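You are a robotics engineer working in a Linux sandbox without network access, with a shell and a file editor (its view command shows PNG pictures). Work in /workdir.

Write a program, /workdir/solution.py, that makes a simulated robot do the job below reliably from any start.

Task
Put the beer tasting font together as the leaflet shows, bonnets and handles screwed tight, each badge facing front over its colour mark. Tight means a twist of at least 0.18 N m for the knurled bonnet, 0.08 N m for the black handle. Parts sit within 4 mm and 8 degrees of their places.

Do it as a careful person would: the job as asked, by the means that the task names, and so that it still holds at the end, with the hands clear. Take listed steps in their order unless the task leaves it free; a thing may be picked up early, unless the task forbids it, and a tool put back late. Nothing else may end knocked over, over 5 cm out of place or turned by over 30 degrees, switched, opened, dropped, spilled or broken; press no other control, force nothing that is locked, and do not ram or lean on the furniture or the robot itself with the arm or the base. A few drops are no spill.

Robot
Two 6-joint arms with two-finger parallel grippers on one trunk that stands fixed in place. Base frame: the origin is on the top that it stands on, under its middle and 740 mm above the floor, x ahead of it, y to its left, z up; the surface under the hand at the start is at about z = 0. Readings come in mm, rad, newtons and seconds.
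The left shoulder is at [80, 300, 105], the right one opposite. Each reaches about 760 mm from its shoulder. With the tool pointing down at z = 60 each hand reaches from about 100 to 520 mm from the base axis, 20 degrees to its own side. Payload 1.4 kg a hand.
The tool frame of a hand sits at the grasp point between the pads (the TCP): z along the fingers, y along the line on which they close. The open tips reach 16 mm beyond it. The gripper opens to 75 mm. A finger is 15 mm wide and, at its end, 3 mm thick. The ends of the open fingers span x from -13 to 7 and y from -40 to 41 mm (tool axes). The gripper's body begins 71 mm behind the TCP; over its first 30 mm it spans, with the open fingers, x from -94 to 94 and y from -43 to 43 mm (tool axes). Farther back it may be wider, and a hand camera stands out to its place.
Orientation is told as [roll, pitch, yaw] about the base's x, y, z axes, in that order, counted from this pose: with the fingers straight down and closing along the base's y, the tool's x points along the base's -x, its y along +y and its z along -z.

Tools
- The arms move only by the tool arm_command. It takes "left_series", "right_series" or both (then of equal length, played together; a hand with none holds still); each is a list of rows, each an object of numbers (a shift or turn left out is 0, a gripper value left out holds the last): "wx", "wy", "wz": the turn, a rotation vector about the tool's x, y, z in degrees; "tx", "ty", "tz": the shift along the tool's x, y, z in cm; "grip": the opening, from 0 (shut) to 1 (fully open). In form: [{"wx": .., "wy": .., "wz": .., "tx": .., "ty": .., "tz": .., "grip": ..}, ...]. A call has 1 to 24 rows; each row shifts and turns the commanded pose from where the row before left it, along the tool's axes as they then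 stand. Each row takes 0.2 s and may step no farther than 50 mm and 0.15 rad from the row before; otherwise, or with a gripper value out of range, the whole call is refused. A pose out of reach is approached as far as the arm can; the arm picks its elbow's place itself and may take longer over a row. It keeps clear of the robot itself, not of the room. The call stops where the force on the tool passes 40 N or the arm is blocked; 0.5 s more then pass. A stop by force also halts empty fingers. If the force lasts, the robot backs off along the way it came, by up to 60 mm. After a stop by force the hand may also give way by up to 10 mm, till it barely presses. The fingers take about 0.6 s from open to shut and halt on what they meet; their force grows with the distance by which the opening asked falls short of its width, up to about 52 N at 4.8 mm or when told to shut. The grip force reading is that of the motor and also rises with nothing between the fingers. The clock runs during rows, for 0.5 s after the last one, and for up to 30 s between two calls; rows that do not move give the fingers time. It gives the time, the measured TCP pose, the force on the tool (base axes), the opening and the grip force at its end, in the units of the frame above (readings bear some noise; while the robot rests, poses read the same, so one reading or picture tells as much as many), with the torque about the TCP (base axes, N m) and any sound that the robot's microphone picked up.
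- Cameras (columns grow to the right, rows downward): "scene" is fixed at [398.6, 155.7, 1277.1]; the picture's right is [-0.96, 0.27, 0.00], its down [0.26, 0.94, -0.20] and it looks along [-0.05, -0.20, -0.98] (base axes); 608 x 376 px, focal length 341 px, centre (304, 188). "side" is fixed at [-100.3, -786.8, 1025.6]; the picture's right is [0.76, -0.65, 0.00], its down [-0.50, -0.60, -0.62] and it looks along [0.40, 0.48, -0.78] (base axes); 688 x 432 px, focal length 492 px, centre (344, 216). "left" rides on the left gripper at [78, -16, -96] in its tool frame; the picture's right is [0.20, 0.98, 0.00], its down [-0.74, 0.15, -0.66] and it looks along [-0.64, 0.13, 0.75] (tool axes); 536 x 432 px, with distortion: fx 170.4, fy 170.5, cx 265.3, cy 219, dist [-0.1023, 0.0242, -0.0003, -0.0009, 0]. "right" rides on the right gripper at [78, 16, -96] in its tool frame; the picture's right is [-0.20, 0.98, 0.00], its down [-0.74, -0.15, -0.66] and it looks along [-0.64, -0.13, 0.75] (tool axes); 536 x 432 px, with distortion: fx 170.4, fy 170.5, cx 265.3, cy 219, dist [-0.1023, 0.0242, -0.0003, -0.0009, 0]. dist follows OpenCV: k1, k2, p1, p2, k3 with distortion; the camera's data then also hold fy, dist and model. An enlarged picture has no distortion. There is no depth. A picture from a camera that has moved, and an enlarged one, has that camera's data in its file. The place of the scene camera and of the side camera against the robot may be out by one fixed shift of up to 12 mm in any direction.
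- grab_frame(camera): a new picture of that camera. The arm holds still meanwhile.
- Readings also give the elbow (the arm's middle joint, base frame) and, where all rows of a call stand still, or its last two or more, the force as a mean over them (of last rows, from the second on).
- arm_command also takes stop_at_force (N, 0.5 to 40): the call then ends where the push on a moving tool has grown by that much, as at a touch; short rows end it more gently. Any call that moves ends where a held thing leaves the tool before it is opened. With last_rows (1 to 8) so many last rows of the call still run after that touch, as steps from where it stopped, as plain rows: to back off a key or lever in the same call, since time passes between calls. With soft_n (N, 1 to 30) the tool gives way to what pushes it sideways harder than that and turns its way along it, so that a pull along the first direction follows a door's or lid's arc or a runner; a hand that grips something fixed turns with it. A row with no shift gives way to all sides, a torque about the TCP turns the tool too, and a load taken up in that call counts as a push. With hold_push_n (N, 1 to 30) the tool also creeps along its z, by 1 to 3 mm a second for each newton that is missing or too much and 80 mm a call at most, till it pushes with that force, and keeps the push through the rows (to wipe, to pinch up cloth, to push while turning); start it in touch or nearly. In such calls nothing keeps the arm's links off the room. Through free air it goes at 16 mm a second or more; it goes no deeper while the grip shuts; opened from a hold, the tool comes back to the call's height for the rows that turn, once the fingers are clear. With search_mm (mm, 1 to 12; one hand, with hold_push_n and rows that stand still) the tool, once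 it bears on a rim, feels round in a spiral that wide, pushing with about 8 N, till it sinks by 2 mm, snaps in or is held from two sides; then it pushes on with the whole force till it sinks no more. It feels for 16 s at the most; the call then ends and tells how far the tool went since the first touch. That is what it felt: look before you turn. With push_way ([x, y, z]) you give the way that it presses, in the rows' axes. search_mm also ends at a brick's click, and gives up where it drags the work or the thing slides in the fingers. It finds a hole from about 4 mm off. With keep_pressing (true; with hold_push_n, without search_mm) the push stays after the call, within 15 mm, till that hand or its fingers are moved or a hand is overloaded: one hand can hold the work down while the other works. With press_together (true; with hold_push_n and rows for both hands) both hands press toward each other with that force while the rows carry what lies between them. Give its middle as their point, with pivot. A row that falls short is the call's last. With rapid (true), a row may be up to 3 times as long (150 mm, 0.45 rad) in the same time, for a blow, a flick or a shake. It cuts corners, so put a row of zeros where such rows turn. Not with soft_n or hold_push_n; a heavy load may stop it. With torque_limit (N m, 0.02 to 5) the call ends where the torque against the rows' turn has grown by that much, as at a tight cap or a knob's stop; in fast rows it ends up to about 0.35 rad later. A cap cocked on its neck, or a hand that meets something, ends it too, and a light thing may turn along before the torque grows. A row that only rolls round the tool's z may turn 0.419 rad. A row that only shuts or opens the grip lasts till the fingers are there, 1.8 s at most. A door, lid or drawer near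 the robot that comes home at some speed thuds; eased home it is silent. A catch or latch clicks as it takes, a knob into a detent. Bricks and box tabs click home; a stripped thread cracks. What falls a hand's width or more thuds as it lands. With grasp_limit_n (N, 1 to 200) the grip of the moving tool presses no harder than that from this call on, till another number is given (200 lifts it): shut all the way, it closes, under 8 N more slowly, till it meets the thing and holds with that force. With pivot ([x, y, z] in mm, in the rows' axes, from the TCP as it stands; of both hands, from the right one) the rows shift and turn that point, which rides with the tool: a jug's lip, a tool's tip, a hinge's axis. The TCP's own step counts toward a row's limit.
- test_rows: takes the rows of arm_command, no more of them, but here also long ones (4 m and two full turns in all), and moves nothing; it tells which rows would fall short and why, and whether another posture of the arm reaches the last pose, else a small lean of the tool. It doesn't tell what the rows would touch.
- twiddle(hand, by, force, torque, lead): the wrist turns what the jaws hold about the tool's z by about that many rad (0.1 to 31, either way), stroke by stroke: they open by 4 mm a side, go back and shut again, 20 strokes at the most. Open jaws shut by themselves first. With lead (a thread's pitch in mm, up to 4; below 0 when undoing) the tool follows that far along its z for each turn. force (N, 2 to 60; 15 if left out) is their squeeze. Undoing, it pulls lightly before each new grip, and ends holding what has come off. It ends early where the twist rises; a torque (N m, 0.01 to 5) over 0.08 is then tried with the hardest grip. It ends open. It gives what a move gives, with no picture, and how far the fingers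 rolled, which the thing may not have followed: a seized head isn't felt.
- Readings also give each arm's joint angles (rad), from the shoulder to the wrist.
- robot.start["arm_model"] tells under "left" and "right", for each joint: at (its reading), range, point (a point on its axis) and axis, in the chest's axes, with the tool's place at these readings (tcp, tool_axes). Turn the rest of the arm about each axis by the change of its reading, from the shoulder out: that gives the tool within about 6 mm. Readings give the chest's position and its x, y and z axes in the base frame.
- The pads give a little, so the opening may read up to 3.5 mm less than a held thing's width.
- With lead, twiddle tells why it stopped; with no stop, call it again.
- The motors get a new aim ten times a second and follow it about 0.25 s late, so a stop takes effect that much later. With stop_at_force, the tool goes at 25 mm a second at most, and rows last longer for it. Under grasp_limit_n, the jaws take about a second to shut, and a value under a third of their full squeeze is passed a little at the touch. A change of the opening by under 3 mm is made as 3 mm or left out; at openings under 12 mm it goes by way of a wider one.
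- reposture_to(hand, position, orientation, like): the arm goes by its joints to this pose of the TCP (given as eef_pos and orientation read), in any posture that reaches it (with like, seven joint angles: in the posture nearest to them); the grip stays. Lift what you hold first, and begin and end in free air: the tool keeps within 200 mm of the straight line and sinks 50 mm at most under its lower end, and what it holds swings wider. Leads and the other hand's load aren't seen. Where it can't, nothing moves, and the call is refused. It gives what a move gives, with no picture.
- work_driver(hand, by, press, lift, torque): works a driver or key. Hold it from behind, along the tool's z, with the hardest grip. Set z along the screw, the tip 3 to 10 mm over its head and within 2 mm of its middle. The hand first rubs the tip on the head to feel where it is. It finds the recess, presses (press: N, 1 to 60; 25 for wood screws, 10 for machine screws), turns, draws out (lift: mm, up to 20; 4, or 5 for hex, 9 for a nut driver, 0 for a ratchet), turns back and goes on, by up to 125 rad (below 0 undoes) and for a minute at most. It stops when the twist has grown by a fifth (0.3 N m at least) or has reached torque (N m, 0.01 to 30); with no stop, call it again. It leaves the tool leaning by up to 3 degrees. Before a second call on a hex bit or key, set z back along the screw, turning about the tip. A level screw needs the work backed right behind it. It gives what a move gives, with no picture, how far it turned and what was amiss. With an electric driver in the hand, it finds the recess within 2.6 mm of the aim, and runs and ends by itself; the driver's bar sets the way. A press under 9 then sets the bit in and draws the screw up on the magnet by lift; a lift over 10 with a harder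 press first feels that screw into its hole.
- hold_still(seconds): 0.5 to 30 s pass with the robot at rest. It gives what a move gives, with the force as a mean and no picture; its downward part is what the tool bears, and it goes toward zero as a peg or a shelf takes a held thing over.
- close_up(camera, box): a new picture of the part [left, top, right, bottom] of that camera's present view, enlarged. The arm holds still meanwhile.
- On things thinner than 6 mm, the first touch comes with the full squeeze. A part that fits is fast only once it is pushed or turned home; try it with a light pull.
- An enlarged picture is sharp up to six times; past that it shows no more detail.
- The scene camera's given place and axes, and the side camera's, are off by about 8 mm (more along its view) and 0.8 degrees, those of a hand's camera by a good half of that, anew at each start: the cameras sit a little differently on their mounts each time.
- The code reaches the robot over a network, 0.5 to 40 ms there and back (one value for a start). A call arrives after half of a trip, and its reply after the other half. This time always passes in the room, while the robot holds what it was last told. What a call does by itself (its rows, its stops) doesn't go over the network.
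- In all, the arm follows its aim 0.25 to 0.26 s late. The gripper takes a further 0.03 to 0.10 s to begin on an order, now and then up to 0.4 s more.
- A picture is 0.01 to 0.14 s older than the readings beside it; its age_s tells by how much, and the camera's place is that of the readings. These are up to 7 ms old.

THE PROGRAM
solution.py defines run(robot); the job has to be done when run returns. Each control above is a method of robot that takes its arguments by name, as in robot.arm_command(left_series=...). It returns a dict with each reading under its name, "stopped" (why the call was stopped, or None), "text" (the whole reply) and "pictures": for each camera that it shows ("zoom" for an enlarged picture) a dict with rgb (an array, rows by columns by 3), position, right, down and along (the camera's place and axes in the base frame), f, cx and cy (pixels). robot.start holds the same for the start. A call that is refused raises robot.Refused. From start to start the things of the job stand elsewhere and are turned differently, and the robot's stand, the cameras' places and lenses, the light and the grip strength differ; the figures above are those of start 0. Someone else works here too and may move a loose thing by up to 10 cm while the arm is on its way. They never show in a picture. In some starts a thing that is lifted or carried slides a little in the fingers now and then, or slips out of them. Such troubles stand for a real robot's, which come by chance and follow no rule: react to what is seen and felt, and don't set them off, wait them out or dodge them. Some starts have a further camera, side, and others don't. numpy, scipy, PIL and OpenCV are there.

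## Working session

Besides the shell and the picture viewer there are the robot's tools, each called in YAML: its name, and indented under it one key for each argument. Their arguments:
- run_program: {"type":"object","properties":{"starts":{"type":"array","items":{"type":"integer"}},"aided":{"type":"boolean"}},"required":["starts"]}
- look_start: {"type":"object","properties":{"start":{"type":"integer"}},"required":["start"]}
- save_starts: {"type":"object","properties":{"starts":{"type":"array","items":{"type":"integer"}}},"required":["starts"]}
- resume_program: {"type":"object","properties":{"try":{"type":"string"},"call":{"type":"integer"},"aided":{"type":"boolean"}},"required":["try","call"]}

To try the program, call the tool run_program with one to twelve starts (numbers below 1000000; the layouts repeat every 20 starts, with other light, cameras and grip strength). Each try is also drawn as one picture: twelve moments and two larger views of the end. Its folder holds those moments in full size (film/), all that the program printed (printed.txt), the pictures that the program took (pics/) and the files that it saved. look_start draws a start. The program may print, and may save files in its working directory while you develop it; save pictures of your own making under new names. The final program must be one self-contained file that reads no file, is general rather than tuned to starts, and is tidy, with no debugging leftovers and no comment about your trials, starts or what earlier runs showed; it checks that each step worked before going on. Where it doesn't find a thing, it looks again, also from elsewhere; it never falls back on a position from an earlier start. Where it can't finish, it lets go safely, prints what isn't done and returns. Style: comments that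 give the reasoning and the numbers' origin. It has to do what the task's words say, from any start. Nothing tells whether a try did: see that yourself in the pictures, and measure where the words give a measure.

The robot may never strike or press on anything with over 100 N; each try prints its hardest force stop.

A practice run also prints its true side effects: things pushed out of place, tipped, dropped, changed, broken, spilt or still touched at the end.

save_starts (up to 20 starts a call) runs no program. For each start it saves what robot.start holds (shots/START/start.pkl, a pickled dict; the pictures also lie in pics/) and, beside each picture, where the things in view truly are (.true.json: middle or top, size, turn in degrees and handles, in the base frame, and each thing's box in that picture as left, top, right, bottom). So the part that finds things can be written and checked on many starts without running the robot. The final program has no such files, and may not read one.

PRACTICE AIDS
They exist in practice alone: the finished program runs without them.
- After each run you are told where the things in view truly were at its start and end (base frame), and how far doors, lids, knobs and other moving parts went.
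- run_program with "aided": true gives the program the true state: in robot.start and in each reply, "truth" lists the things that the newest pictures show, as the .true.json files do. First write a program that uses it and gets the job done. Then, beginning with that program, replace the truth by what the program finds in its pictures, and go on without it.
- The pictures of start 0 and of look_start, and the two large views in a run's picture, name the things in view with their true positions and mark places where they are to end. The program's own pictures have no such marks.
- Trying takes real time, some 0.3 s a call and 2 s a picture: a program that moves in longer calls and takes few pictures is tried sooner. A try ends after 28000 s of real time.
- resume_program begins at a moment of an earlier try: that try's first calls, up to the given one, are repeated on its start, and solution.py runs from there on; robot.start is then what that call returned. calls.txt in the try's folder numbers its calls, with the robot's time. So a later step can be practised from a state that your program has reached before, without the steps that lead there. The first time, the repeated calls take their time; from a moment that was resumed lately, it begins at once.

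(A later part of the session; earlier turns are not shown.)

View /tmp/a.png

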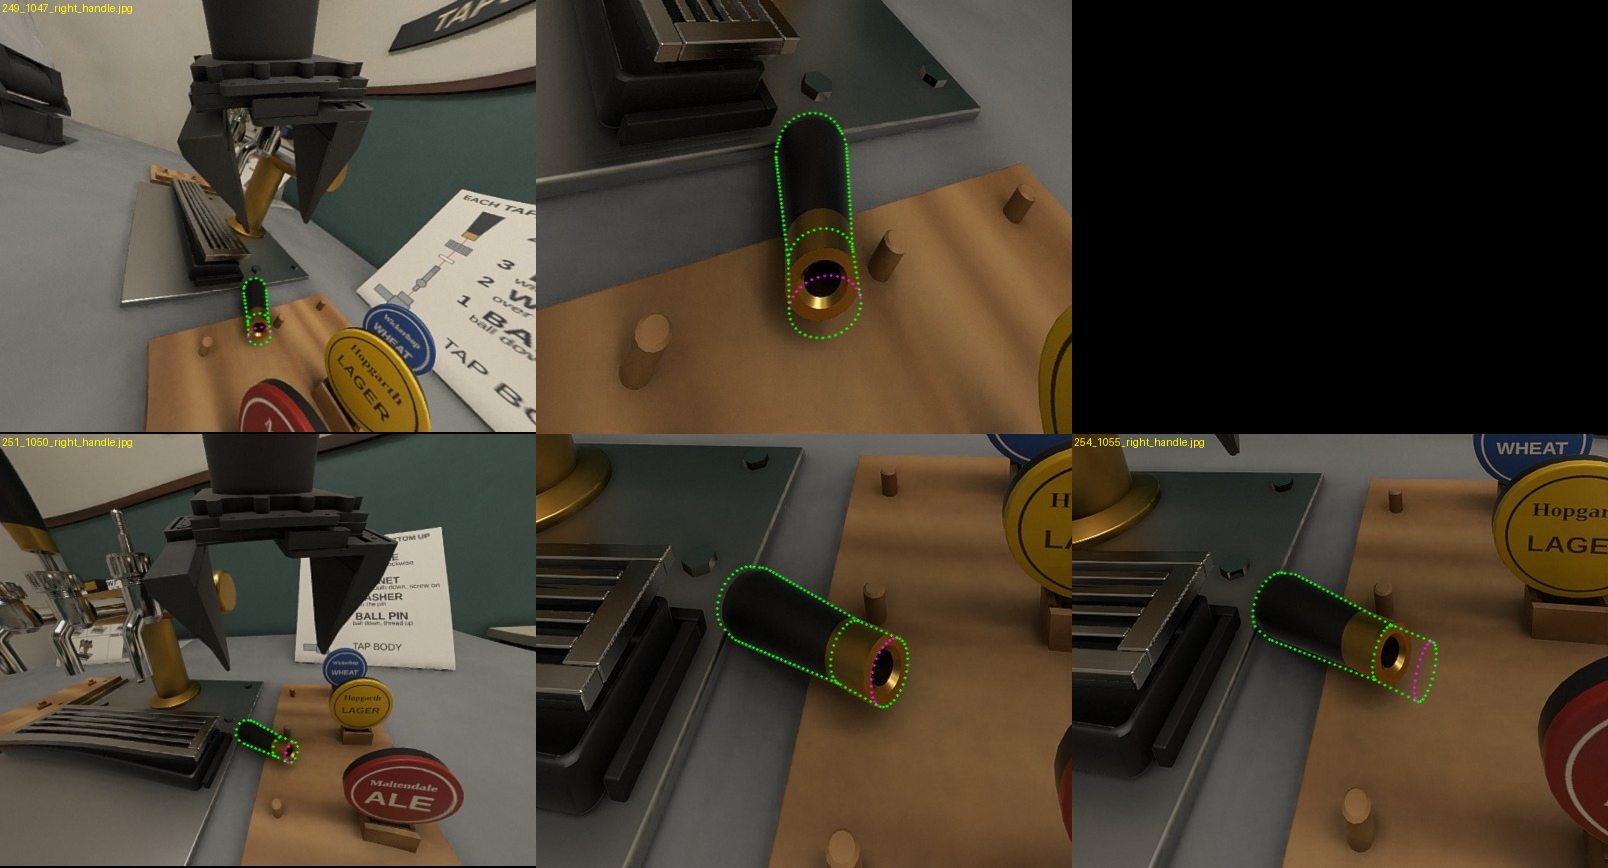

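```bash
cd /workdir && cat src/b_vision.py
```

```text
# ======================================================================== solids
# Things are modelled by a few solids. Each can list the edges that it shows to an eye, tell
# which sight lines it blocks, and give its distance from points. Its "look" weighs red, green
# and blue so that the sum rises from the background to the solid; ANY takes any contrast.

ANY, DARK, WHITE, WARM = (0., 0., 0.), (-1 / 3,) * 3, (0., 0., 1.), (1., 0., -1.)
FLAT_END, NO_END = 'flat', None


def samples(length, gap):
    count = int(np.clip(length / gap, 1, 120))
    return (np.arange(count) + .5) / count


class Solid:
    """edges() yields points, tangent, outward direction and the number of faces seen there:
    one on an outline, two on a crease. A weight of 0 marks a solid that is not looked for."""

    def __init__(self, look=ANY, weight=1.):
        self.look, self.weight = look, weight

    def hides(self, eye, sights):
        return np.zeros(len(sights), bool)

    def distance(self, points):
        return np.full(len(points), np.inf)

    def measures(self, picture, T, blockers):
        """What it tells other than by edges: offsets (mm), and how they go with a twist."""
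        return ()


class Hull(Solid):
    """The convex hull of some corners, grown by a margin. It only blocks the view."""

    def __init__(self, corners, margin=0.):
        super().__init__(weight=0)
        planes = np.unique(ConvexHull(corners).equations.round(5), axis=0)
        self.normals, self.offsets = planes[:, :3], planes[:, 3] - margin

    def hides(self, eye, sights):
        rate = sights @ self.normals.T
        t = -(self.normals @ eye + self.offsets) / np.where(rate == 0, 1e-9, rate)
        return np.where(rate < 0, t, 0).max(1) < np.where(rate >= 0, t, 1).min(1).clip(max=1)

    def distance(self, points):
        return (points @ self.normals.T + self.offsets).max(1)


class Box(Solid):
    """With face (an outward normal), only the rim of that face is looked for; and only the
    edges that run along the given axes."""

    def __init__(self, corner, opposite, look=ANY, weight=1., face=None, axes=(0, 1, 2)):
        super().__init__(look, weight)
        self.lo, self.hi = np.minimum(corner, opposite) * 1., np.maximum(corner, opposite) * 1.
        self.face, self.axes = face, axes

    def edges(self, eye, gap):
        for a, sb, sc in itertools.product(self.axes, (-1, 1), (-1, 1)):
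            along, n1, n2 = np.eye(3)[[a, a - 1, a - 2]] * [[1], [sb], [sc]]
            if self.face is not None and (n1 + n2) @ self.face < .5:
                continue
            start, length = np.where(n1 + n2 > 0, self.hi, self.lo), (self.hi - self.lo)[a]
            points = start + np.outer(samples(length, gap(start + along * length / 2)) * length, along)
            if self.face is None:
                yield points, along, n1 + n2, int((eye - start) @ n1 > 0) + int((eye - start) @ n2 > 0)
            else:
                yield points, along, n1 + n2 - self.face, int((eye - start) @ self.face > 0)

    def hides(self, eye, sights):
        sights = np.where(sights == 0, 1e-9, sights)
        a, b = (self.lo - eye) / sights, (self.hi - eye) / sights
        return np.minimum(a, b).max(1).clip(min=0) < np.maximum(a, b).min(1).clip(max=1)

    def distance(self, points):
        d = np.maximum(self.lo - points, points - self.hi)
        return np.linalg.norm(np.maximum(d, 0), axis=1) + np.minimum(d.max(1), 0)


class Rod(Solid):
    """A cylinder or cone from a to b. An end is FLAT_END, NO_END (its rim is not looked for)
    or, on a rounded shape, the slope (radius per length) of the cone that carries on."""

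    def __init__(self, a, b, r0, r1=None, look=ANY, weight=1., ends=(FLAT_END, FLAT_END), sides=True):
        super().__init__(look, weight)
        self.a, self.b = np.array(a, float), np.array(b, float)
        self.length, self.axis = np.linalg.norm(self.b - self.a), unit(self.b - self.a)
        self.r0, self.r1, self.ends, self.sides = r0, r0 if r1 is None else r1, ends, sides
        self.slope, self.plane = (self.r1 - r0) / self.length, np.array(across(self.axis))

    def edges(self, eye, gap):
        u = self.axis
        for end, centre, r, way in zip(self.ends, (self.a, self.b), (self.r0, self.r1), (-1, 1)):
            if end is not NO_END:
                radial, tangent = circle(self.plane, r, gap(centre))
                points = centre + r * radial
                this = unit(radial - self.slope * u)
                beyond = way * u if end == FLAT_END else unit(radial - end * u)
                faces = (((eye - points) * this).sum(1) > 0) * 1 + (((eye - points) * beyond).sum(1) > 0)
                yield points, tangent, this + beyond, faces if end == FLAT_END else faces % 2
        height = (eye - self.a) @ u
        out = eye - self.a - height * u
        cosine = (self.r0 + self.slope * height) / max(np.linalg.norm(out), 1e-6)
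        if self.sides and abs(cosine) < 1:
            for way in (-1, 1):
                radial = cosine * unit(out) + way * math.sqrt(1 - cosine ** 2) * (unit(out) @ self.plane[0] * self.plane[1] - unit(out) @ self.plane[1] * self.plane[0])
                along, t = u + self.slope * radial, samples(self.length, gap((self.a + self.b) / 2))
                yield self.a + self.r0 * radial + np.outer(t * self.length, along), unit(along), radial, 1

    def hides(self, eye, sights):
        height, rise = (eye - self.a) @ self.axis, sights @ self.axis
        out, drift = self.plane @ (eye - self.a), sights @ self.plane.T
        ends = np.array([[-height], [self.length - height]]) / np.where(rise == 0, 1e-9, rise)
        t0, t1 = ends.min(0).clip(min=0), ends.max(0).clip(max=1)
        r = self.r0 + self.slope * height - .3
        a = (drift ** 2).sum(1) - (self.slope * rise) ** 2
        b, c = drift @ out - r * self.slope * rise, out @ out - r * r
        t = np.array([t0, t1, np.clip(-b / np.where(a == 0, 1e-9, a), t0, t1)])
        return (t0 < t1) & (((a * t + 2 * b) * t + c).min(0) < 0)

    def distance(self, points):
        height = (points - self.a) @ self.axis
        out = (np.linalg.norm((points - self.a) @ self.plane.T, axis=1)
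               - self.r0 - self.slope * np.clip(height, 0, self.length))
        height = np.maximum(-height, height - self.length)
        return np.hypot(np.maximum(out, 0), np.maximum(height, 0)) + np.minimum(np.maximum(out, height), 0)


class Ball(Solid):
    def __init__(self, centre, r, look=ANY, weight=1.):
        super().__init__(look, weight)
        self.centre, self.r = np.array(centre, float), r

    def edges(self, eye, gap):
        u, cosine = unit(eye - self.centre), min(self.r / np.linalg.norm(eye - self.centre), .99)
        radial, tangent = circle(np.array(across(u)), self.r, gap(self.centre))
        yield self.centre + self.r * (cosine * u + math.sqrt(1 - cosine ** 2) * radial), tangent, radial, 1

    def hides(self, eye, sights):
        t = np.clip(sights @ (self.centre - eye) / (sights ** 2).sum(1), 0, 1)
        return np.linalg.norm(eye + t[:, None] * sights - self.centre, axis=1) < self.r - .3

    def distance(self, points):
        return np.linalg.norm(points - self.centre, axis=1) - self.r


class Ring(Solid):
    """The rim of a round patch or hole on a face with this normal."""

    def __init__(self, centre, normal, r, look=ANY, weight=1.):
        super().__init__(look, weight)
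        self.centre, self.normal, self.r = np.array(centre, float), normal, r

    def edges(self, eye, gap):
        radial, tangent = circle(np.array(across(self.normal)), self.r, gap(self.centre))
        yield self.centre + self.r * radial, tangent, radial, int((eye - self.centre) @ self.normal > 0)


class Line(Solid):
    def __init__(self, a, b, outward, look=ANY, weight=1.):
        super().__init__(look, weight)
        self.a, self.b, self.outward = np.array(a, float), np.array(b, float), np.array(outward, float)

    def edges(self, eye, gap):
        t = samples(np.linalg.norm(self.b - self.a), gap((self.a + self.b) / 2))
        yield self.a + np.outer(t, self.b - self.a), unit(self.b - self.a), self.outward, 1


class Slots(Solid):
    """Slots along x, from -reach to reach, in a face at height z. Where their stripes stop
    tells the lengthwise position, which chrome's many glinting edges leave in doubt."""

    def __init__(self, reach, z, pitch, count):
        super().__init__(weight=0)
        self.reach, self.z, self.ys = reach, z, np.arange(0, count * pitch, .5) - count * pitch / 2
        self.wave = np.hanning(len(self.ys)) * np.exp(2j * math.pi * self.ys / pitch) * 4 / len(self.ys)

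    def measures(self, picture, T, blockers):
        xs, eye = self.reach + np.arange(-32, 32, .5), picture.C[:3, 3]
        for end in (-1, 1):
            points = apply(T, np.stack(np.broadcast_arrays(end * xs, self.ys[:, None], self.z), -1))
            local, sights = apply(inv(picture.C), points), (points[::22, 22:-22:6] - eye).reshape(-1, 3)
            if not picture.shows(local).all() or np.any([t.hides(eye, sights) for t in blockers], 0).mean() > .15:
                continue
            rgb = cv2.remap(picture.blurred(.7), picture.pixels(local).astype(np.float32), None, cv2.INTER_LINEAR)
            grey = np.log(rgb.mean(2) + 30)
            # Stripes over 10 mm, against none over the next 10. A true end gives 0.15 to 0.7.
            steps = np.convolve(np.abs(self.wave @ (grey - grey.mean(0))), np.repeat((-1.5, 1), 20) / 20, 'valid')
            if steps.max() > .13:
                point = np.array([end * self.reach, 0, self.z])
                sight = point - apply(inv(T), eye)
                rate = X - Z * sight[0] / sight[2]
                yield end * (xs[steps.argmax() + 20] - self.reach), np.r_[rate, np.cross(point, rate)]


def circle(plane, r, gap):
    t = samples(2 * math.pi * r, gap) * 2 * math.pi
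    cos, sin = np.cos(t), np.sin(t)
    return np.column_stack([cos, sin]) @ plane, np.column_stack([-sin, cos]) @ plane


def upright(x, y, z0, z1, r0, r1=None, **how):
    return Rod((x, y, z0), (x, y, z1), r0, r1, **how)


def turned(profile, **how):
    """A rounded convex shape about z, from (height, radius) pairs, flat on top."""
    slopes = [(b[1] - a[1]) / (b[0] - a[0]) for a, b in zip(profile, profile[1:])]
    return [upright(0, 0, a[0], b[0], a[1], b[1], ends=(NO_END, end), **how)
            for a, b, end in zip(profile, profile[1:], slopes[1:] + [-99.])]


class Thing:
    """Solids with a pose T, all within radius of the point middle (in the thing's axes).
    doubt is the covariance of the twist by which T may be wrong."""

    kind = board = None

    def __init__(self, name, solids, middle, radius, T=None):
        self.name, self.solids, self.middle, self.radius, self.T = name, solids, middle, radius, T
        self.doubt = np.zeros((6, 6))

    def centre(self):
        return apply(self.T, self.middle)

    def distance(self, points):
        local = apply(inv(self.T), points)
        return np.min([solid.distance(local) for solid in self.solids], 0)

    def hides(self, eye, sights):
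        hidden = np.zeros(len(sights), bool)
        near = np.flatnonzero(Ball(self.centre(), self.radius).hides(eye, sights))
        if len(near):
            eye, sights = apply(inv(self.T), eye), sights[near] @ self.T[:3, :3]
            hidden[near] = np.any([s.hides(eye, sights) for s in self.solids], 0)
        return hidden


# ======================================================================== edge fitting

class Picture:
    """A picture with its lens and the pose C of its camera (x right, y down, z ahead)."""

    def __init__(self, data, C=None):
        self.rgb, self.f, self.dist = data['rgb'], data['f'], data.get('dist')
        self.scale = np.array([data['f'], data.get('fy') or data['f']])
        # The given centre counts from the picture's corner, arrays from the first pixel's middle.
        self.centre = np.array([data['cx'], data['cy']]) - .5
        self.size = np.array(self.rgb.shape[1::-1])
        axes = np.column_stack([data['right'], data['down'], data['along']])
        self.C = pose(rotation(rotvec(axes)), data['position']) if C is None else C

    def pixels(self, points):
        """Pixels of points that are given in the camera's axes."""
        xy = points[..., :2] / np.maximum(points[..., 2:], 1e-3)
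        if self.dist is not None:
            k1, k2, p1, p2, k3 = self.dist
            r2 = np.minimum((xy ** 2).sum(-1, keepdims=True), 6.)
            xy = xy * (1 + r2 * (k1 + r2 * (k2 + r2 * k3)) + 2 * xy @ [[p2], [p1]]) + r2 * [p2, p1]
        return self.centre + self.scale * xy

    def shows(self, points, border=3):
        uv = self.pixels(points)
        return (((uv > border) & (uv < self.size - 1 - border)).all(-1)
                & (np.hypot(points[..., 0], points[..., 1]) < 2.4 * points[..., 2]))

    def blurred(self, sigma):
        return cv2.GaussianBlur(self.rgb.astype(np.float32), (0, 0), sigma)

    def gradients(self, sigma):
        """Colour gradients relative to the brightness, so that the light does not matter."""
        image = self.blurred(sigma)
        gain = sigma / (image.mean(2, keepdims=True) + 30)
        return np.stack([np.gradient(image, axis=k) * gain for k in (1, 0)], 2)


FINE_REACH = 4.     # mrad: half a millimetre at the fingers, about how true the models are
# Columns of a table of edge points.
POINT, TANGENT, OUTWARD, LOOK, WEIGHT, SOLID = slice(0, 3), slice(3, 6), slice(6, 9), slice(9, 12), 12, 13


def seen_edges(picture, solids, T, blockers=(), spacing=5):
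    """Edge points, spacing pixels apart, that solids at the pose T show in the picture."""
    to_camera = inv(picture.C) @ T
    eye, tables = inv(to_camera)[:3, 3], [np.zeros((0, 14))]

    def gap(point):
        return spacing * math.dist(point, eye) / picture.f

    for k, solid in enumerate(solids):
        for points, tangent, outward, faces in solid.edges(eye, gap) if solid.weight else ():
            e = np.zeros((len(points), 14))
            e[:, POINT], e[:, TANGENT], e[:, OUTWARD], e[:, WEIGHT], e[:, SOLID] = points, tangent, outward, faces, k
            e[e[:, WEIGHT] == 1, LOOK] = solid.look
            e[:, WEIGHT] = solid.weight * np.array([0, 1, .5])[e[:, WEIGHT].astype(int)]
            tables.append(e)
    e = np.concatenate(tables)
    e = e[(e[:, WEIGHT] > 0) & picture.shows(apply(to_camera, e[:, POINT]))]
    # Sight lines stop 0.6 mm short, or a face that merely ends at an edge would hide it.
    sights = e[:, POINT] - eye - .6 * unit(e[:, POINT] - eye)
    hidden = np.zeros(len(e), bool)
    for k, solid in enumerate(solids):
        hidden |= solid.hides(eye, sights) & (e[:, SOLID] != k)
    for thing in blockers:
        hidden |= thing.hides(picture.C[:3, 3], sights @ T[:3, :3].T)
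    return e[~hidden]


def edge_pixels(picture, e, to_camera):
    """Pixel, inward normal and tangent of each edge point."""
    uv, ahead, outside = (picture.pixels(apply(to_camera, e[:, POINT] + .2 * step))
                          for step in (0, e[:, TANGENT], e[:, OUTWARD]))
    tangent = unit(ahead - uv)
    normal = tangent[:, ::-1] * [-1, 1]
    return uv, normal * np.where((normal * (outside - uv)).sum(1) > 0, -1, 1)[:, None], tangent


def edge_rates(picture, e, to_camera, uv, normal):
    """Pixels that each edge point moves along its normal, per unit of a twist of the model."""
    moved = picture.pixels(apply(to_camera, e[:, None, POINT] + .01 * np.eye(3)))
    rate = ((moved - uv[:, None]) * normal[:, None]).sum(2) / .01
    return np.hstack([rate, np.cross(e[:, POINT], rate)])


def edge_candidates(picture, uv, normal, tangent, look, reach):
    """Offset along the normal and relative contrast of the three best edges near each point."""
    step, image = max(.5, reach / 16), picture.blurred(round(max(.7, reach / 8), 1))
    d = np.arange(-reach - 2 * step, reach + 2.5 * step, step)
    line = uv[:, None] + d[:, None] * normal[:, None]
    profile = sum(cv2.remap(image, (line + side * max(step, 1) * tangent[:, None]).astype(np.float32), None,
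                            cv2.INTER_LINEAR, borderMode=cv2.BORDER_REPLICATE) for side in (-1.3, 0, 1.3)) / 3
    slope = (profile[:, 2:] - profile[:, :-2]) / (2 * step)
    strength = np.where(look.any(1)[:, None], (slope * look[:, None]).sum(2), np.linalg.norm(slope, axis=2) / 1.7)
    a, b, c = strength[:, :-2], strength[:, 1:-1], strength[:, 2:]
    contrast = np.where((b >= a) & (b > c), b / (profile[:, 2:-2].mean(2) + 30), 0)
    offset = d[2:-2] + step * .5 * (a - c) / np.minimum(a - 2 * b + c, -1e-6)
    best = np.argsort(-contrast, 1)[:, :3]
    return np.take_along_axis(offset, best, 1), np.take_along_axis(contrast, best, 1)


class Fit:
    """Moves a model from the pose T by the twist x that lays its edges on the pictures'.

    views pairs each picture with the model's solids, and prior is the covariance of x. reaches
    are the shrinking distances (mrad of view) within which edges are sought. hits counts the
    edge points found and score is their share. all_round is that share with all sides of the
    outline counting alike, so that two parallel lines do not pass for a pin. merit ranks fits:
    an edge point that is missing counts half as much against one as a hit counts for it."""

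    def __init__(self, views, T, prior, reaches, blockers=(), start=None):
        self.x = np.zeros(6) if start is None else np.array(start, float)
        self.T, self.cov = T @ twist(self.x), prior
        stiffness = np.linalg.inv(prior)
        for k, reach in enumerate(reaches):
            if k in (0, len(reaches) // 2):
                edges = [(p, seen_edges(p, solids, self.T, blockers)) for p, solids in views]
            found = [self._search(p, e, reach) for p, e in edges if len(e) > 2]
            if not found:
                self.score = self.all_round = self.hits = self.merit = 0.
                return
            self._step(*map(np.concatenate, zip(*found)), stiffness)
            self.T = T @ twist(self.x)

    def _search(self, picture, e, reach):
        to_camera, reach = inv(picture.C) @ self.T, max(1.5, reach * picture.f / 1000)
        uv, normal, tangent = edge_pixels(picture, e, to_camera)
        side = np.round(np.arctan2(*normal.T) * 4 / math.pi).astype(int) % 8
        return (edge_rates(picture, e, to_camera, uv, normal), e[:, WEIGHT], np.full(len(e), reach), side,
                *edge_candidates(picture, uv, normal, tangent, e[:, LOOK], reach))

    def _step(self, J, weight, reach, side, offsets, contrasts, stiffness):
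        """Robust least squares, in which each point takes its likeliest candidate anew.
        A contrast of 0.008 is the cameras' grain; from 0.05 on an edge is plain."""
        d, rows = np.zeros(6), np.arange(len(J))
        for width in np.outer((.6, .6, .3, .3, .3, .3), reach):
            errors = offsets - (J @ d)[:, None]
            pick = (np.minimum(contrasts, .12) * np.exp(-.5 * (errors / width[:, None]) ** 2)).argmax(1)
            error, contrast = errors[rows, pick], contrasts[rows, pick] - .008
            w = weight * np.clip(contrast / .04, 0, 1) / (4 * width * (1 + (error / width) ** 2)) ** 2
            self.cov = np.linalg.inv(J.T @ (J * w[:, None]) + stiffness)
            d = self.cov @ (J.T @ (offsets[rows, pick] * w) - stiffness @ self.x)
        self.x = untwist(twist(self.x) @ twist(d))
        found = np.clip(contrast / .02, 0, 1) * np.exp(-.5 * (error / np.maximum(.7, reach / 3)) ** 2)
        self.hits = weight @ found
        self.score, self.merit = self.hits / weight.sum(), self.hits - weight.sum() / 3
        evened = weight / (np.bincount(side, weight)[side] + .03 * weight.sum())
        self.all_round = evened @ found / evened.sum()

    def heed(self, measures):
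        """Takes in further measures, each good to 1.3 mm."""
        d = np.zeros(6)
        for offset, rate in measures:
            gain = self.cov @ rate / (rate @ self.cov @ rate + 1.3 ** 2)
            d, self.cov = d + gain * (offset - rate @ d), self.cov - np.outer(gain, rate @ self.cov)
        self.x, self.T = untwist(twist(self.x) @ twist(d)), self.T @ twist(d)


def search(views, T, prior, blockers=(), budget=3000, keep=3):
    """The best Fit, begun from those of many trial poses whose edges match best.

    The trials fill the prior out to 2.7 sigma, most densely where the pictures change most, and
    3 mm at least, by which the play in a joint can shift the view. A narrow picture joins the
    trials only if no wider one from its camera is there."""
    root, seen = np.linalg.cholesky(prior + spread([1.2] * 3, [0] * 3)), []
    for picture, solids in views:
        if not any(p.C is picture.C and p.f < picture.f for p, _ in views):
            e = seen_edges(picture, solids, T, blockers)
            e = e[np.linspace(0, len(e) - 1, min(len(e), 200)).astype(int)]
            if len(e) > 4:
                uv, normal, _ = edge_pixels(picture, e, inv(picture.C) @ T)
                seen.append((picture, e, normal, edge_rates(picture, e, inv(picture.C) @ T, uv, normal)))
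    if not seen:
        return Fit(views, T, prior, (FINE_REACH,), blockers)
    rates = np.concatenate([rate * 1000 / picture.f for picture, _, _, rate in seen]) @ root
    squares, ways = np.linalg.eigh(rates.T @ rates / len(rates))
    motion, step = np.sqrt(squares.clip(min=1e-9)), max(3., 1500 / max(p.f for p, *_ in seen))
    while np.prod(2 * np.floor(2.7 * motion / step) + 1) > 2 * budget:
        step *= 1.1
    trials = lattice(*[(math.floor(2.7 * m / step), 1) for m in motion])
    trials = trials[np.linalg.norm(trials * step / motion, axis=1) < 2.9]
    twists = (trials * step / motion) @ (root @ ways).T
    scores = sum(edge_scores(*view[:3], T, twists, step) for view in seen)
    reaches = np.geomspace(2.5 * step, FINE_REACH, 6)
    fits = [Fit(views, T, prior, reaches, blockers)] if keep > 2 else []
    while len(fits) < keep and np.isfinite(scores.max()):
        fits.append(Fit(views, T, prior, reaches, blockers, twists[scores.argmax()]))
        scores[np.abs(trials - trials[scores.argmax()]).max(1) < 2] = -np.inf
    best = max(fits, key=lambda fit: fit.merit - .5 * fit.x @ np.linalg.solve(prior, fit.x))
    best.heed([m for p, solids in views for solid in solids for m in solid.measures(p, best.T, blockers)])
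    return best


def slid(views, fit, blockers):
    """Long edges fit nearly as well when they are shifted along x, so shifts of up to 10 cm are
    tried. Returns the one that is clearly better than the fit, or 0."""
    prior = spread(4, .7, .7, .003, .003, .003)
    fits = [Fit(views, fit.T @ shift(x), prior, (16, 8, FINE_REACH), blockers) for x in range(-100, 101, 8)]
    best = max(fits, key=lambda other: other.merit)
    return (inv(fit.T) @ best.T)[0, 3] if best.score > max(.5, fit.score - .05) and best.merit > 1.15 * fit.merit + 6 else 0.


def edge_scores(picture, e, normal, T, twists, step):
    """For each twist, the contrast across the edge points, in a picture blurred to the step."""
    gradients = picture.gradients(round(max(1., .7 * step * picture.f / 1000), 1))
    scores = []
    for some in np.array_split(twists, len(twists) // 1000 + 1):
        moved = e[:, POINT] @ Rotation.from_rotvec(some[:, 3:]).as_matrix().transpose(0, 2, 1) + some[:, None, :3]
        uv = picture.pixels(apply(inv(picture.C) @ T, moved)).round().astype(int)
        inside = uv.clip(0, picture.size - 1)
        slope = np.einsum('hnij,ni->hnj', gradients[inside[..., 1], inside[..., 0]], normal)
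        strength = np.where(e[:, LOOK].any(1), (slope * e[:, LOOK]).sum(2), .5 * np.abs(slope.mean(2)))
        scores.append((strength.clip(-.03, .1) * (inside == uv).all(2)) @ e[:, WEIGHT])
    return np.concatenate(scores)
```

```bash
cd /workdir && cat src/e_arm.py; cat dev/why.py; cat dev/p10.py; ls dev
```

```text
# ======================================================================== the arms

class Arm:
    """One arm with its camera. Poses given to it and by it are true poses in the world, which
    is the base frame as it is tied to the font."""

    def __init__(self, bench, hand):
        self.bench, self.hand, self.posture = bench, hand, Posture(hand, bench.doubts)
        self.command = self.reading()
        self.lens = Picture(bench.robot.start['pictures'][hand])
        self.mount = inv(self.reading()) @ self.lens.C
        self.held, self.grip, self.held_width, self.drift = None, None, 0., np.zeros(6)

    # -------------------------------------------------------------------- readings
    def value(self, name):
        return self.bench.readings[f'{self.hand}_{name}']

    def reading(self):
        R = Rotation.from_euler('xyz', self.value('orientation')).as_matrix()
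        return pose(R, self.value('eef_pos')) @ FINGERS_DOWN

    def joints(self):
        return solve_joints(self.hand, self.reading())

    def tool(self):
        return self.posture.tool(self.joints())

    def width(self):
        return max(self.value('gripper_width'), 0.)

    def body(self, margin=2.):
        """The hand, and the arm's links, as things that hide others or are in their way."""
        points = apply(self.posture.base(), chain(self.hand, self.joints())[0])
        points[0, 2] = 0
        links = [Rod(a, b, 42 + margin, weight=0) for a, b in zip(points[:4], points[1:5])]
        links += [Ball(p, 52 + margin, weight=0) for p in points[1:5]]
        eye = self.mount[:3, 3]
        camera = [Ball(eye + [14, 0, -17], 21, weight=0), Rod(eye + [7, 0, -15], (-13, 0, -122), 8, weight=0)]
        return [Thing('hand', hand_solids(self.width(), margin) + camera, (0, 0, -90), 150, self.tool()),
                Thing('arm', links, points[2], 480, np.eye(4))]

    # -------------------------------------------------------------------- moving
    def send(self, rows, **options):
        """Returns whether all rows ran. Otherwise the command goes on from where the tool is."""
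        robot, done = self.bench.robot, True
        for k in range(0, len(rows), 24):
            try:
                self.bench.readings = robot.arm_command(**{self.hand + '_series': rows[k:k + 24]}, **options)
                done = not self.bench.readings['stopped']
            except robot.Refused as why:
                LOG('REFUSED', why)
                done = False
            if not done:
                break
        distance, angle = apart(self.command, self.reading())
        done = done and distance < 25 and angle < .2
        if not done:
            self.command = self.reading()
        if self.held:
            self.held.T = self.tool() @ self.grip
            if not self.feels(self.held_width):
                part, self.held = self.held, None
                raise Lost(f'the {part.name} slipped out of the fingers')
        return done

    def feels(self, width):
        """Whether the shut fingers hold something that wide; the pads give by up to 3.5 mm."""
        return max(width - 4, width / 3) < self.width() < width + 3

    def follow(self, commands, step=45., opening=None, **options):
        """Straight from command to command, in rows of at most step mm and step / 330 rad."""
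        rows = []
        for goal in commands:
            distance, angle = apart(self.command, goal)
            count = max(1, math.ceil(max(distance, angle * 330) / step))
            for left in range(count, 0, -1):
                ahead = between(self.command, goal, 1 / left)
                x = untwist(inv(self.command) @ ahead) * ([.1] * 3 + [1 / DEG] * 3)
                rows.append(dict(zip(('tx', 'ty', 'tz', 'wx', 'wy', 'wz'), x.tolist())))
                self.command = ahead
        if opening is not None:
            rows[0]['grip'] = min(opening / FULL_WIDTH, 1.)
        return self.send(rows, **options)

    def command_for(self, T):
        return chain(self.hand, self.posture.joints(T))[2]

    def glide(self, *poses, **options):
        return self.follow([self.command_for(T) for T in poses], **options)

    def nudge(self, *poses, learn=.6, step=8., pressing=(0, 0, 0), **options):
        """A short, exact move. The soft joints rest up to 15 mm off their aim, and wander by about
        one, so a share of each miss is learnt and allowed for in the next move; but not a miss
        along the line on which the hand is pressing."""
        goals = [self.command_for(T) for T in poses]
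        done = self.follow([goal @ twist(self.drift) for goal in goals], step, **options)
        miss, line = untwist(inv(self.reading()) @ goals[-1]), np.r_[pressing @ self.tool()[:3, :3], 0, 0, 0]
        most = np.repeat((14, .03), 3)
        self.drift = (self.drift + learn * (miss - miss @ line * line)).clip(-most, most)
        return done

    def miss(self, T, point=PAD_CORNER):
        """By how much a point of the tool misses the place that it has at T."""
        return apply(self.tool(), point) - apply(T, point)

    def settle(self, T, within=.5, point=PAD_CORNER, tries=8):
        """Nudges till the point is so near its place sideways; height is half as critical."""
        for _ in range(tries):
            if np.linalg.norm(self.miss(T, point) * [1, 1, .5]) < within:
                break
            self.nudge(T)

    def open(self, width):
        self.held = None
        self.send([{'grip': min(width / FULL_WIDTH, 1.)}])

    def close(self, force):
        self.send([{'grip': 0.}, {}, {}], grasp_limit_n=force)

    # -------------------------------------------------------------------- planning
    def gaps(self, joints, width, things, load=None):
        """Gaps (mm) by obstacle, by set of joint readings and by point of the hand. The obstacles
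        are the table, the arm itself and the things; load is a held part. Also returns each
        point's distance from the fingertips."""
        balls = hand_balls(width, tuple(self.mount[:3, 3]))
        levers = np.hypot(*(balls[:, :3] - PAD_CORNER)[:, ::2].T)
        kept = np.r_[balls[:-4, 3] + 30, 38, 14, 14, 14]
        if load:
            outline = part_outline(load)
            kept = np.r_[kept, outline[:, 3]]
            balls = np.vstack([balls, np.column_stack([apply(self.grip, outline[:, :3]), outline[:, 3]])])
        base, points, own = self.posture.base(), [], []
        for q in joints:
            links, _, T = chain(self.hand, self.posture.bent(q))
            forearm = links[2] + np.outer((.4, .7, 1), links[3] - links[2])
            hand = apply(T @ twist(self.posture.x[Posture.TOOL]), balls[:, :3])
            points.append(apply(base, np.vstack([hand, forearm])))
            # The robot keeps the camera's lens 45 mm, and the hand 30 mm, off its own foot and upper link.
            rods = [Rod(links[0] * [1, 1, 0], links[0] + 40 * Z, 47), Rod(links[1], links[2], 42)]
            own.append(min((rod.distance(hand) - kept).min() for rod in rods))
        levers = np.r_[levers, np.zeros(len(balls) - len(levers)), [200] * 3]
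        radii, points = np.tile(np.r_[balls[:, 3], [55] * 3], len(joints)), np.concatenate(points)
        gaps = np.full((len(things) + 2, len(points)), 99.)
        gaps[0], gaps[1] = points[:, 2] - radii, np.repeat(own, len(levers))
        for row, thing in zip(gaps[2:], things):
            near = np.flatnonzero(np.linalg.norm(points - thing.centre(), axis=1) - radii < thing.radius + 35)
            if len(near):
                row[near] = thing.distance(points[near]) - radii[near]
        return gaps.reshape(len(gaps), len(joints), -1), levers

    def ease(self, poses, width, *ignore):
        """How well the arm can take these poses for fine work: from 0 (barely) to 1, or below 0.
        The fingertips are placed to half a millimetre, the far parts of the hand to a centimetre."""
        joints = []
        for T in poses:
            joints.append(self.posture.joints(T))
            if joint_room(joints[-1]) < .04:
                return -1.
        gaps, levers = self.gaps(joints, width, [t for t in self.bench.obstacles() if t not in ignore])
        room = (min(map(joint_room, joints)) - .04) / .2
        return min(room, (gaps / (.5 + np.minimum(.1 * levers, 12))).min() - .4, 1.)

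    def in_the_way(self):
        return [t for t in self.bench.obstacles() if t is not self.held] + self.bench.other(self).body(margin=35)

    def clearances(self, joints, width, things):
        """Room (mm) for travelling, by set of joint readings and by obstacle, beyond a margin
        that grows from the fingertips to 8 mm. Unknown loose parts are up to 76 mm high, so the
        table counts as 60 mm higher; the rest is in the room that a route keeps."""
        gaps, levers = self.gaps(joints, width, things, self.held)
        gaps[0] -= 60
        return (gaps - np.minimum(.15 * levers, 8)).min(2).T

    def detour(self, start, goal, boldness, random):
        """Random joint readings beside the straight way: drawn in rather than raised, for a
        part that slips out should not fall far, nor onto the font."""
        shares = random.uniform(-.15, 1.15, 3)[[0, 1, 1, 1, 2, 2]]
        T = chain(self.hand, start + (goal - start) * shares + random.normal(0, .1 + .4 * boldness, 6) * [1, 0, 0, 1, 1, 1])[2]
        top = max(chain(self.hand, q)[2][2, 3] for q in (start, goal))
        T[:3, 3] += (arm_base(self.hand) - T[:3, 3]) * random.uniform(-.1, .6)
        T[2, 3] = random.uniform(100, top + 60 + 300 * boldness)
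        return solve_joints(self.hand, T).clip(*(JOINT_RANGE + [.08, -.08]).T)

    def route(self, goal, width, spare):
        """Joint readings to pass on the way to goal with so many mm to spare, or None. If the
        straight way is not free, random branches grow from both ends till two meet, and the
        detour is then cut and pulled short."""
        start, random, things = self.joints(), np.random.default_rng(0), self.in_the_way()
        ends = self.clearances([start, goal], width, things)
        # The way may come as near to a thing as its ends do, but only near those ends.
        slack, most = np.full(ends.shape[1], 1.), np.full(ends.shape[1], spare)
        slack[0], most[1] = 8, 2

        def free(a, b):
            way = joint_steps(a, b, 20)[::-1]
            from_ends = np.abs(way[:, None] - [start, goal]).max(2, keepdims=True)
            needed = np.minimum((ends - slack + 2.5 * spare * from_ends).min(1), most)
            return all((self.clearances(way[k::5], width, things) > needed[k::5]).all() for k in range(min(5, len(way))))

        def nearest(branches, q):
            return min(branches, key=lambda branch: np.linalg.norm((branch[-1] - q) * JOINT_LEVERS))

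        trees, way = ([[start]], [[goal]]), [start, goal] if free(start, goal) else None
        for attempt in range(1000):
            if way:
                break
            side, aim = attempt % 2, self.detour(start, goal, min(attempt / 600, 1), random)
            branch = nearest(trees[side], aim)
            via = branch[-1] + (aim - branch[-1]) * random.choice((.15, .4, 1))
            if free(branch[-1], via):
                trees[side].append(branch + [via])
                other = nearest(trees[1 - side], via)
                if free(via, other[-1]):
                    way = (branch + [via] + other[::-1])[::1 - 2 * side]
        if not way:
            return None
        stops = [0]
        while stops[-1] < len(way) - 1:
            stops.append(next(k for k in range(len(way) - 1, 0, -1) if k == stops[-1] + 1 or free(way[stops[-1]], way[k])))
        way = [way[k] for k in stops]
        for share, k in itertools.product((.6, .4, .25), range(1, len(way) - 1)):
            via = way[k] + share * ((way[k - 1] + way[k + 1]) / 2 - way[k])
            if free(way[k - 1], via) and free(via, way[k + 1]):
                way[k] = via
        return way[1:]

    def travel(self, T, opening=None):
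        """To T along a free way. In joint space no point of the way is out of reach. The arm
        trails its aim by a row or so, and would cut corners without a pause at each."""
        goal, self.drift = self.posture.joints(T), np.zeros(6)
        for _ in range(3):
            routes = (self.route(goal, max(self.width(), opening or 0), spare) for spare in (20, 10, 4))
            stops = next(filter(None, routes), None)
            if stops is None:
                raise Failed(f'there is no free way for the {self.hand} arm')
            way = np.vstack([[a, *joint_steps(a, b, 40)] for a, b in zip([self.joints()] + stops, stops)])
            if self.follow([chain(self.hand, q)[2] for q in way[1:]], step=49, opening=opening):
                return
        raise Failed(f'the {self.hand} arm is stopped on its way')

    # -------------------------------------------------------------------- seeing
    def pictures(self, *regions, wide=True):
        """The wide picture, and an enlarged one of each region (centre, radius)."""
        C, robot = self.tool() @ self.mount, self.bench.robot
        self.lens.C = C
        shots = [robot.grab_frame(camera=self.hand)['pictures'][self.hand]] if wide else []
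        shots += [robot.close_up(camera=self.hand, box=zoom_box(self.lens, *region))['pictures']['zoom'] for region in regions]
        return [Picture(shot, C) for shot in shots]

    def in_view(self, part, T, tool):
        """The share of a part at T that no other thing hides from the camera."""
        eye = apply(tool, self.mount[:3, 3])
        sights = apply(T, part_outline(part)[:, :3]) - eye
        others = [thing for thing in self.bench.things if thing.kind and math.dist(thing.T[:2, 3], T[:2, 3]) > 10 and thing is not part]
        return 1 - np.mean(np.any([thing.hides(eye, sights) for thing in others], 0))

    def expect(self, thing):
        """How the twist by which this hand misjudges a thing goes with the errors of arms and
        boards, and that twist's covariance."""
        rate, board = np.zeros((6, 72)), thing.board or thing
        if thing is not self.held:
            rate[:, Doubts.SLOTS[self.hand]] = -adjoint(inv(thing.T)) @ self.posture.move_to(self.joints())
        if board.name in Doubts.SLOTS:
            rate[:, Doubts.SLOTS[board.name]] = adjoint(inv(thing.T) @ board.T)
        return rate, rate @ self.bench.doubts.cov @ rate.T + thing.doubt + spread([.2] * 3, [.001] * 3)

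    def match(self, thing, pictures, **effort):
        """Fits a thing in this hand's pictures."""
        prior, C = self.expect(thing)[1], self.tool() @ self.mount
        for picture in pictures:
            picture.C = C
        return search([(p, thing.solids) for p in pictures], thing.T, prior, self.bench.blockers(thing), **effort)

    def second_look(self, thing, pictures, fit):
        """Tries whether a big thing's fit is a false one. Returns the one to go by."""
        bench = self.bench
        if thing is bench.font:
            # Its true fits score 0.6 or more; after a false one, the arm's errors are in doubt.
            kept = bench.doubts.cov
            bench.doubts.renew(self.hand, Posture.DOUBT / 4, keep=1.)
            other = self.match(thing, pictures, budget=15000, keep=6) if fit.score < .6 else fit
            if other.score > .55 and other.merit > 1.2 * fit.merit + 10:
                LOG('second look', round(fit.score, 2))
                return other
            bench.doubts.cov = kept
        elif bench.slide(thing, pictures, fit):
            return self.match(thing, pictures)
        return fit

    def sight(self, thing, pictures, least=.35, wary=False, **effort):
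        """Fits a thing. If the share least of its edges is found, the misfit is shared out
        between the thing's pose and the arm's errors. Returns whether it was."""
        fit = self.match(thing, pictures, **effort)
        if thing.radius > 100 and (wary or fit.score < .6 and fit.hits > 40 and not thing.kind):
            fit = self.second_look(thing, pictures, fit)
        (rate, prior), C = self.expect(thing), pictures[0].C
        self.bench.note(self.hand, thing, pictures, fit)
        if min(fit.score, fit.all_round) < least or fit.hits < 20:
            return False
        self.bench.learn(rate, prior, fit)
        self.bench.correct(thing, prior, fit)
        C = thing.T @ inv(fit.T) @ C
        for picture in pictures:
            picture.C = C
        if self.held:
            self.held.T = self.tool() @ self.grip
        return True


def joint_steps(a, b, step):
    """Joint readings from a (left out) to b that move the tool by about step mm each."""
    turn_rate = np.abs([b[0] - a[0], (b - a)[1:4].sum(), b[4] - a[4], b[5] - a[5]])
    count = max(np.linalg.norm((b - a) * JOINT_LEVERS), 320 * np.linalg.norm(turn_rate)) / step
    return np.linspace(a, b, math.ceil(count + 1e-9) + 1)[1:]


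@functools.lru_cache(maxsize=None)
def part_outline(part):
    """Points with radii that cover a part."""
    if part.kind in ('tray', 'grid'):
        return np.array([(x, y, z, 0) for x in np.linspace(-135, 135, 19) for y in (-28, 0, 28) for z in (0, part.height)])
    if part.kind == 'badge':
        return np.array([(0, 25 * math.sin(a), 47 + 25 * math.cos(a), 4) for a in np.arange(12) * 30 * DEG] + [(0, 0, 8, 8)])
    r = {'pin': 7, 'washer': 10.5, 'bonnet': 15.6, 'handle': 13}[part.kind]
    return np.array([(r * math.cos(a), r * math.sin(a), z, 0) for a in np.arange(8) * 45 * DEG
                     for z in np.linspace(0, part.height, part.height // 15 + 2)])


def zoom_box(lens, centre, radius):
    """The part of a camera's view that holds a ball; enlarging gains nothing beyond six times."""
    point = apply(inv(lens.C), centre)
    uv = lens.pixels(point + radius * np.vstack([across(unit(point)), -np.array(across(unit(point)))]))
    half = lens.size * np.clip((np.ptp(uv, axis=0) / lens.size).max(), 1 / 6, 1) / 2
    middle = np.clip(lens.pixels(point), half, lens.size - half)
    return [int(v) for v in np.r_[middle - half, middle + half].round()]
exec(open('/workdir/dev/rep.py').read())
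def load(path):
    b=ld('/workdir/runs/'+path)
    for p in b.parts: p.solids = part_model(p.kind, p.colour).solids
    return b
def why(b,part,T0=None,n=8,grasps=None):
    T0=part.T if T0 is None else T0;res=[]
    things=[t for t in b.obstacles() if t is not part];names=['table','self']+[t.name for t in things]
    for arm in b.arms.values():
        for gi,g in enumerate(grasps or list_grasps(part.kind)):
            for S in symmetries(part.kind):
                T=T0@S;tool=T@g.G
                if tool[2,2]>.4: continue
                poses=[tool,way_off(part,T,tool)@tool,shift(z=22)@tool];js=[arm.posture.joints(P) for P in poses]
                room=min(map(joint_room,js))
                if room<.04: continue
                gaps,lev=arm.gaps(js,g.opening,things);r=gaps/(.5+np.minimum(.1*lev,12))-.4
                i,j,k=np.unravel_index(r.argmin(),r.shape)
                res.append((round(min(r.min(),(room-.04)/.2),2),arm.hand,gi,'z',tool[:3,2].round(1),names[i],'pose',j,'lever',round(lev[k]),'gap',round(gaps[i,j,k],1),'room',round(room,2)))
    for r in sorted(res,key=lambda r:-r[0])[:n]: print(*r)
def first(run):
    f=sorted(glob.glob(f'/workdir/runs/{run}/ck*.pkl'),key=lambda f:int(f.split('ck')[-1][:-4]))[0];b=load(f.split('runs/')[1])
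    for h in SIDE: setp(b,h,park_poses(h)[-1])
    return b
def upto(b,kind):
    t,g=b.all('tray')[0],b.all('grid')[0];t.T=b.font.T@flat(TRAY_X,0,math.pi/2,8.2);g.T=shift(0,0,16)@t.T
    for kk in list(HEIGHTS)[:list(HEIGHTS).index(kind)]:
        for p,y in zip(b.all(kk),(95,0,-95)): p.T=b.font.T@shift(TAP_X,y,HEIGHTS[kk][0])
exec(open('/workdir/dev/why.py').read())
import re
for run in sys.argv[1:]:
    d='/workdir/runs/'+run;L=open(d+'/log.txt').read().splitlines()
    for i,l in enumerate(L):
        m=re.match(r'\[\d+\] fit (\d+) \w+ grid',l)
        if not m or 'riding' not in L[i+1]: continue
        nxt=[x for x in L[i+1:i+9] if 'truth drip' in x]
        f=ld(f'{d}/fits/{int(m[1]):03d}.pkl');font=[t for t in f['blockers'] if t.name=='font'][0]
        home=font.T@flat(TRAY_X,0,math.pi/2,24.2)
        ways = {None: home, 0: home @ shift(0, -4, 3) @ turn(X, -.115), **{s: home @ shift(z=3) @ turn(Y, -s * .023) for s in (-1, 1)},'dip':home@shift(0,4,12)@turn(X,26*DEG)@shift(z=-7)}
        marks = [Line((-134, 27.8, 6.2), (134, 27.8, 6.2), -Z, BRIGHT, 4.), Line((-134, -27.8, 13.8), (134, -27.8, 13.8), Z, ANY, 3.)]
        fs={s:search([(p,f['thing'].solids+marks) for p in f['pictures']],S,spread(1.5, 1.5, .4, .004, .001, .008),f['blockers']) for s,S in ways.items()}
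        print(run,m[1],' '.join(f'{s}:{x.score:.2f}/{x.merit:.0f}' for s,x in fs.items()),nxt[0].split('grid')[1][:50],flush=True)
ba.py
ba4.pkl
base.py
coll.py
e1.py
e10.py
e11.py
e12.py
e13.py
e14.py
e15.py
e16.py
e17.py
e18.py
e2.py
e3.py
e4.py
e5.py
e6.py
e7.py
e8.py
e9.py
ed.py
eng.py
fit.py
fix1.pkl
font1.pkl
font2.pkl
font3.pkl
fontm.py
harness.py
lay.py
m0.pkl
mounts.pkl
off.py
p1.py
p10.py
p11.py
p2.py
p3.py
p4.py
p5.py
p6.py
p7.py
p8.py
p9.py
pm.py
pre.py
pre2.py
raw.pkl
rep.py
t1.py
t10.py
t11.py
t12.py
t13.py
t14.py
t15.py
t16.py
t17.py
t18.py
t19.py
t2.py
t20.py
t21.py
t22.py
t23.py
t3.py
t4.py
t5.py
t6.py
t7.py
t8.py
t9.py
util.py
views.pkl
why.py
x.py
```

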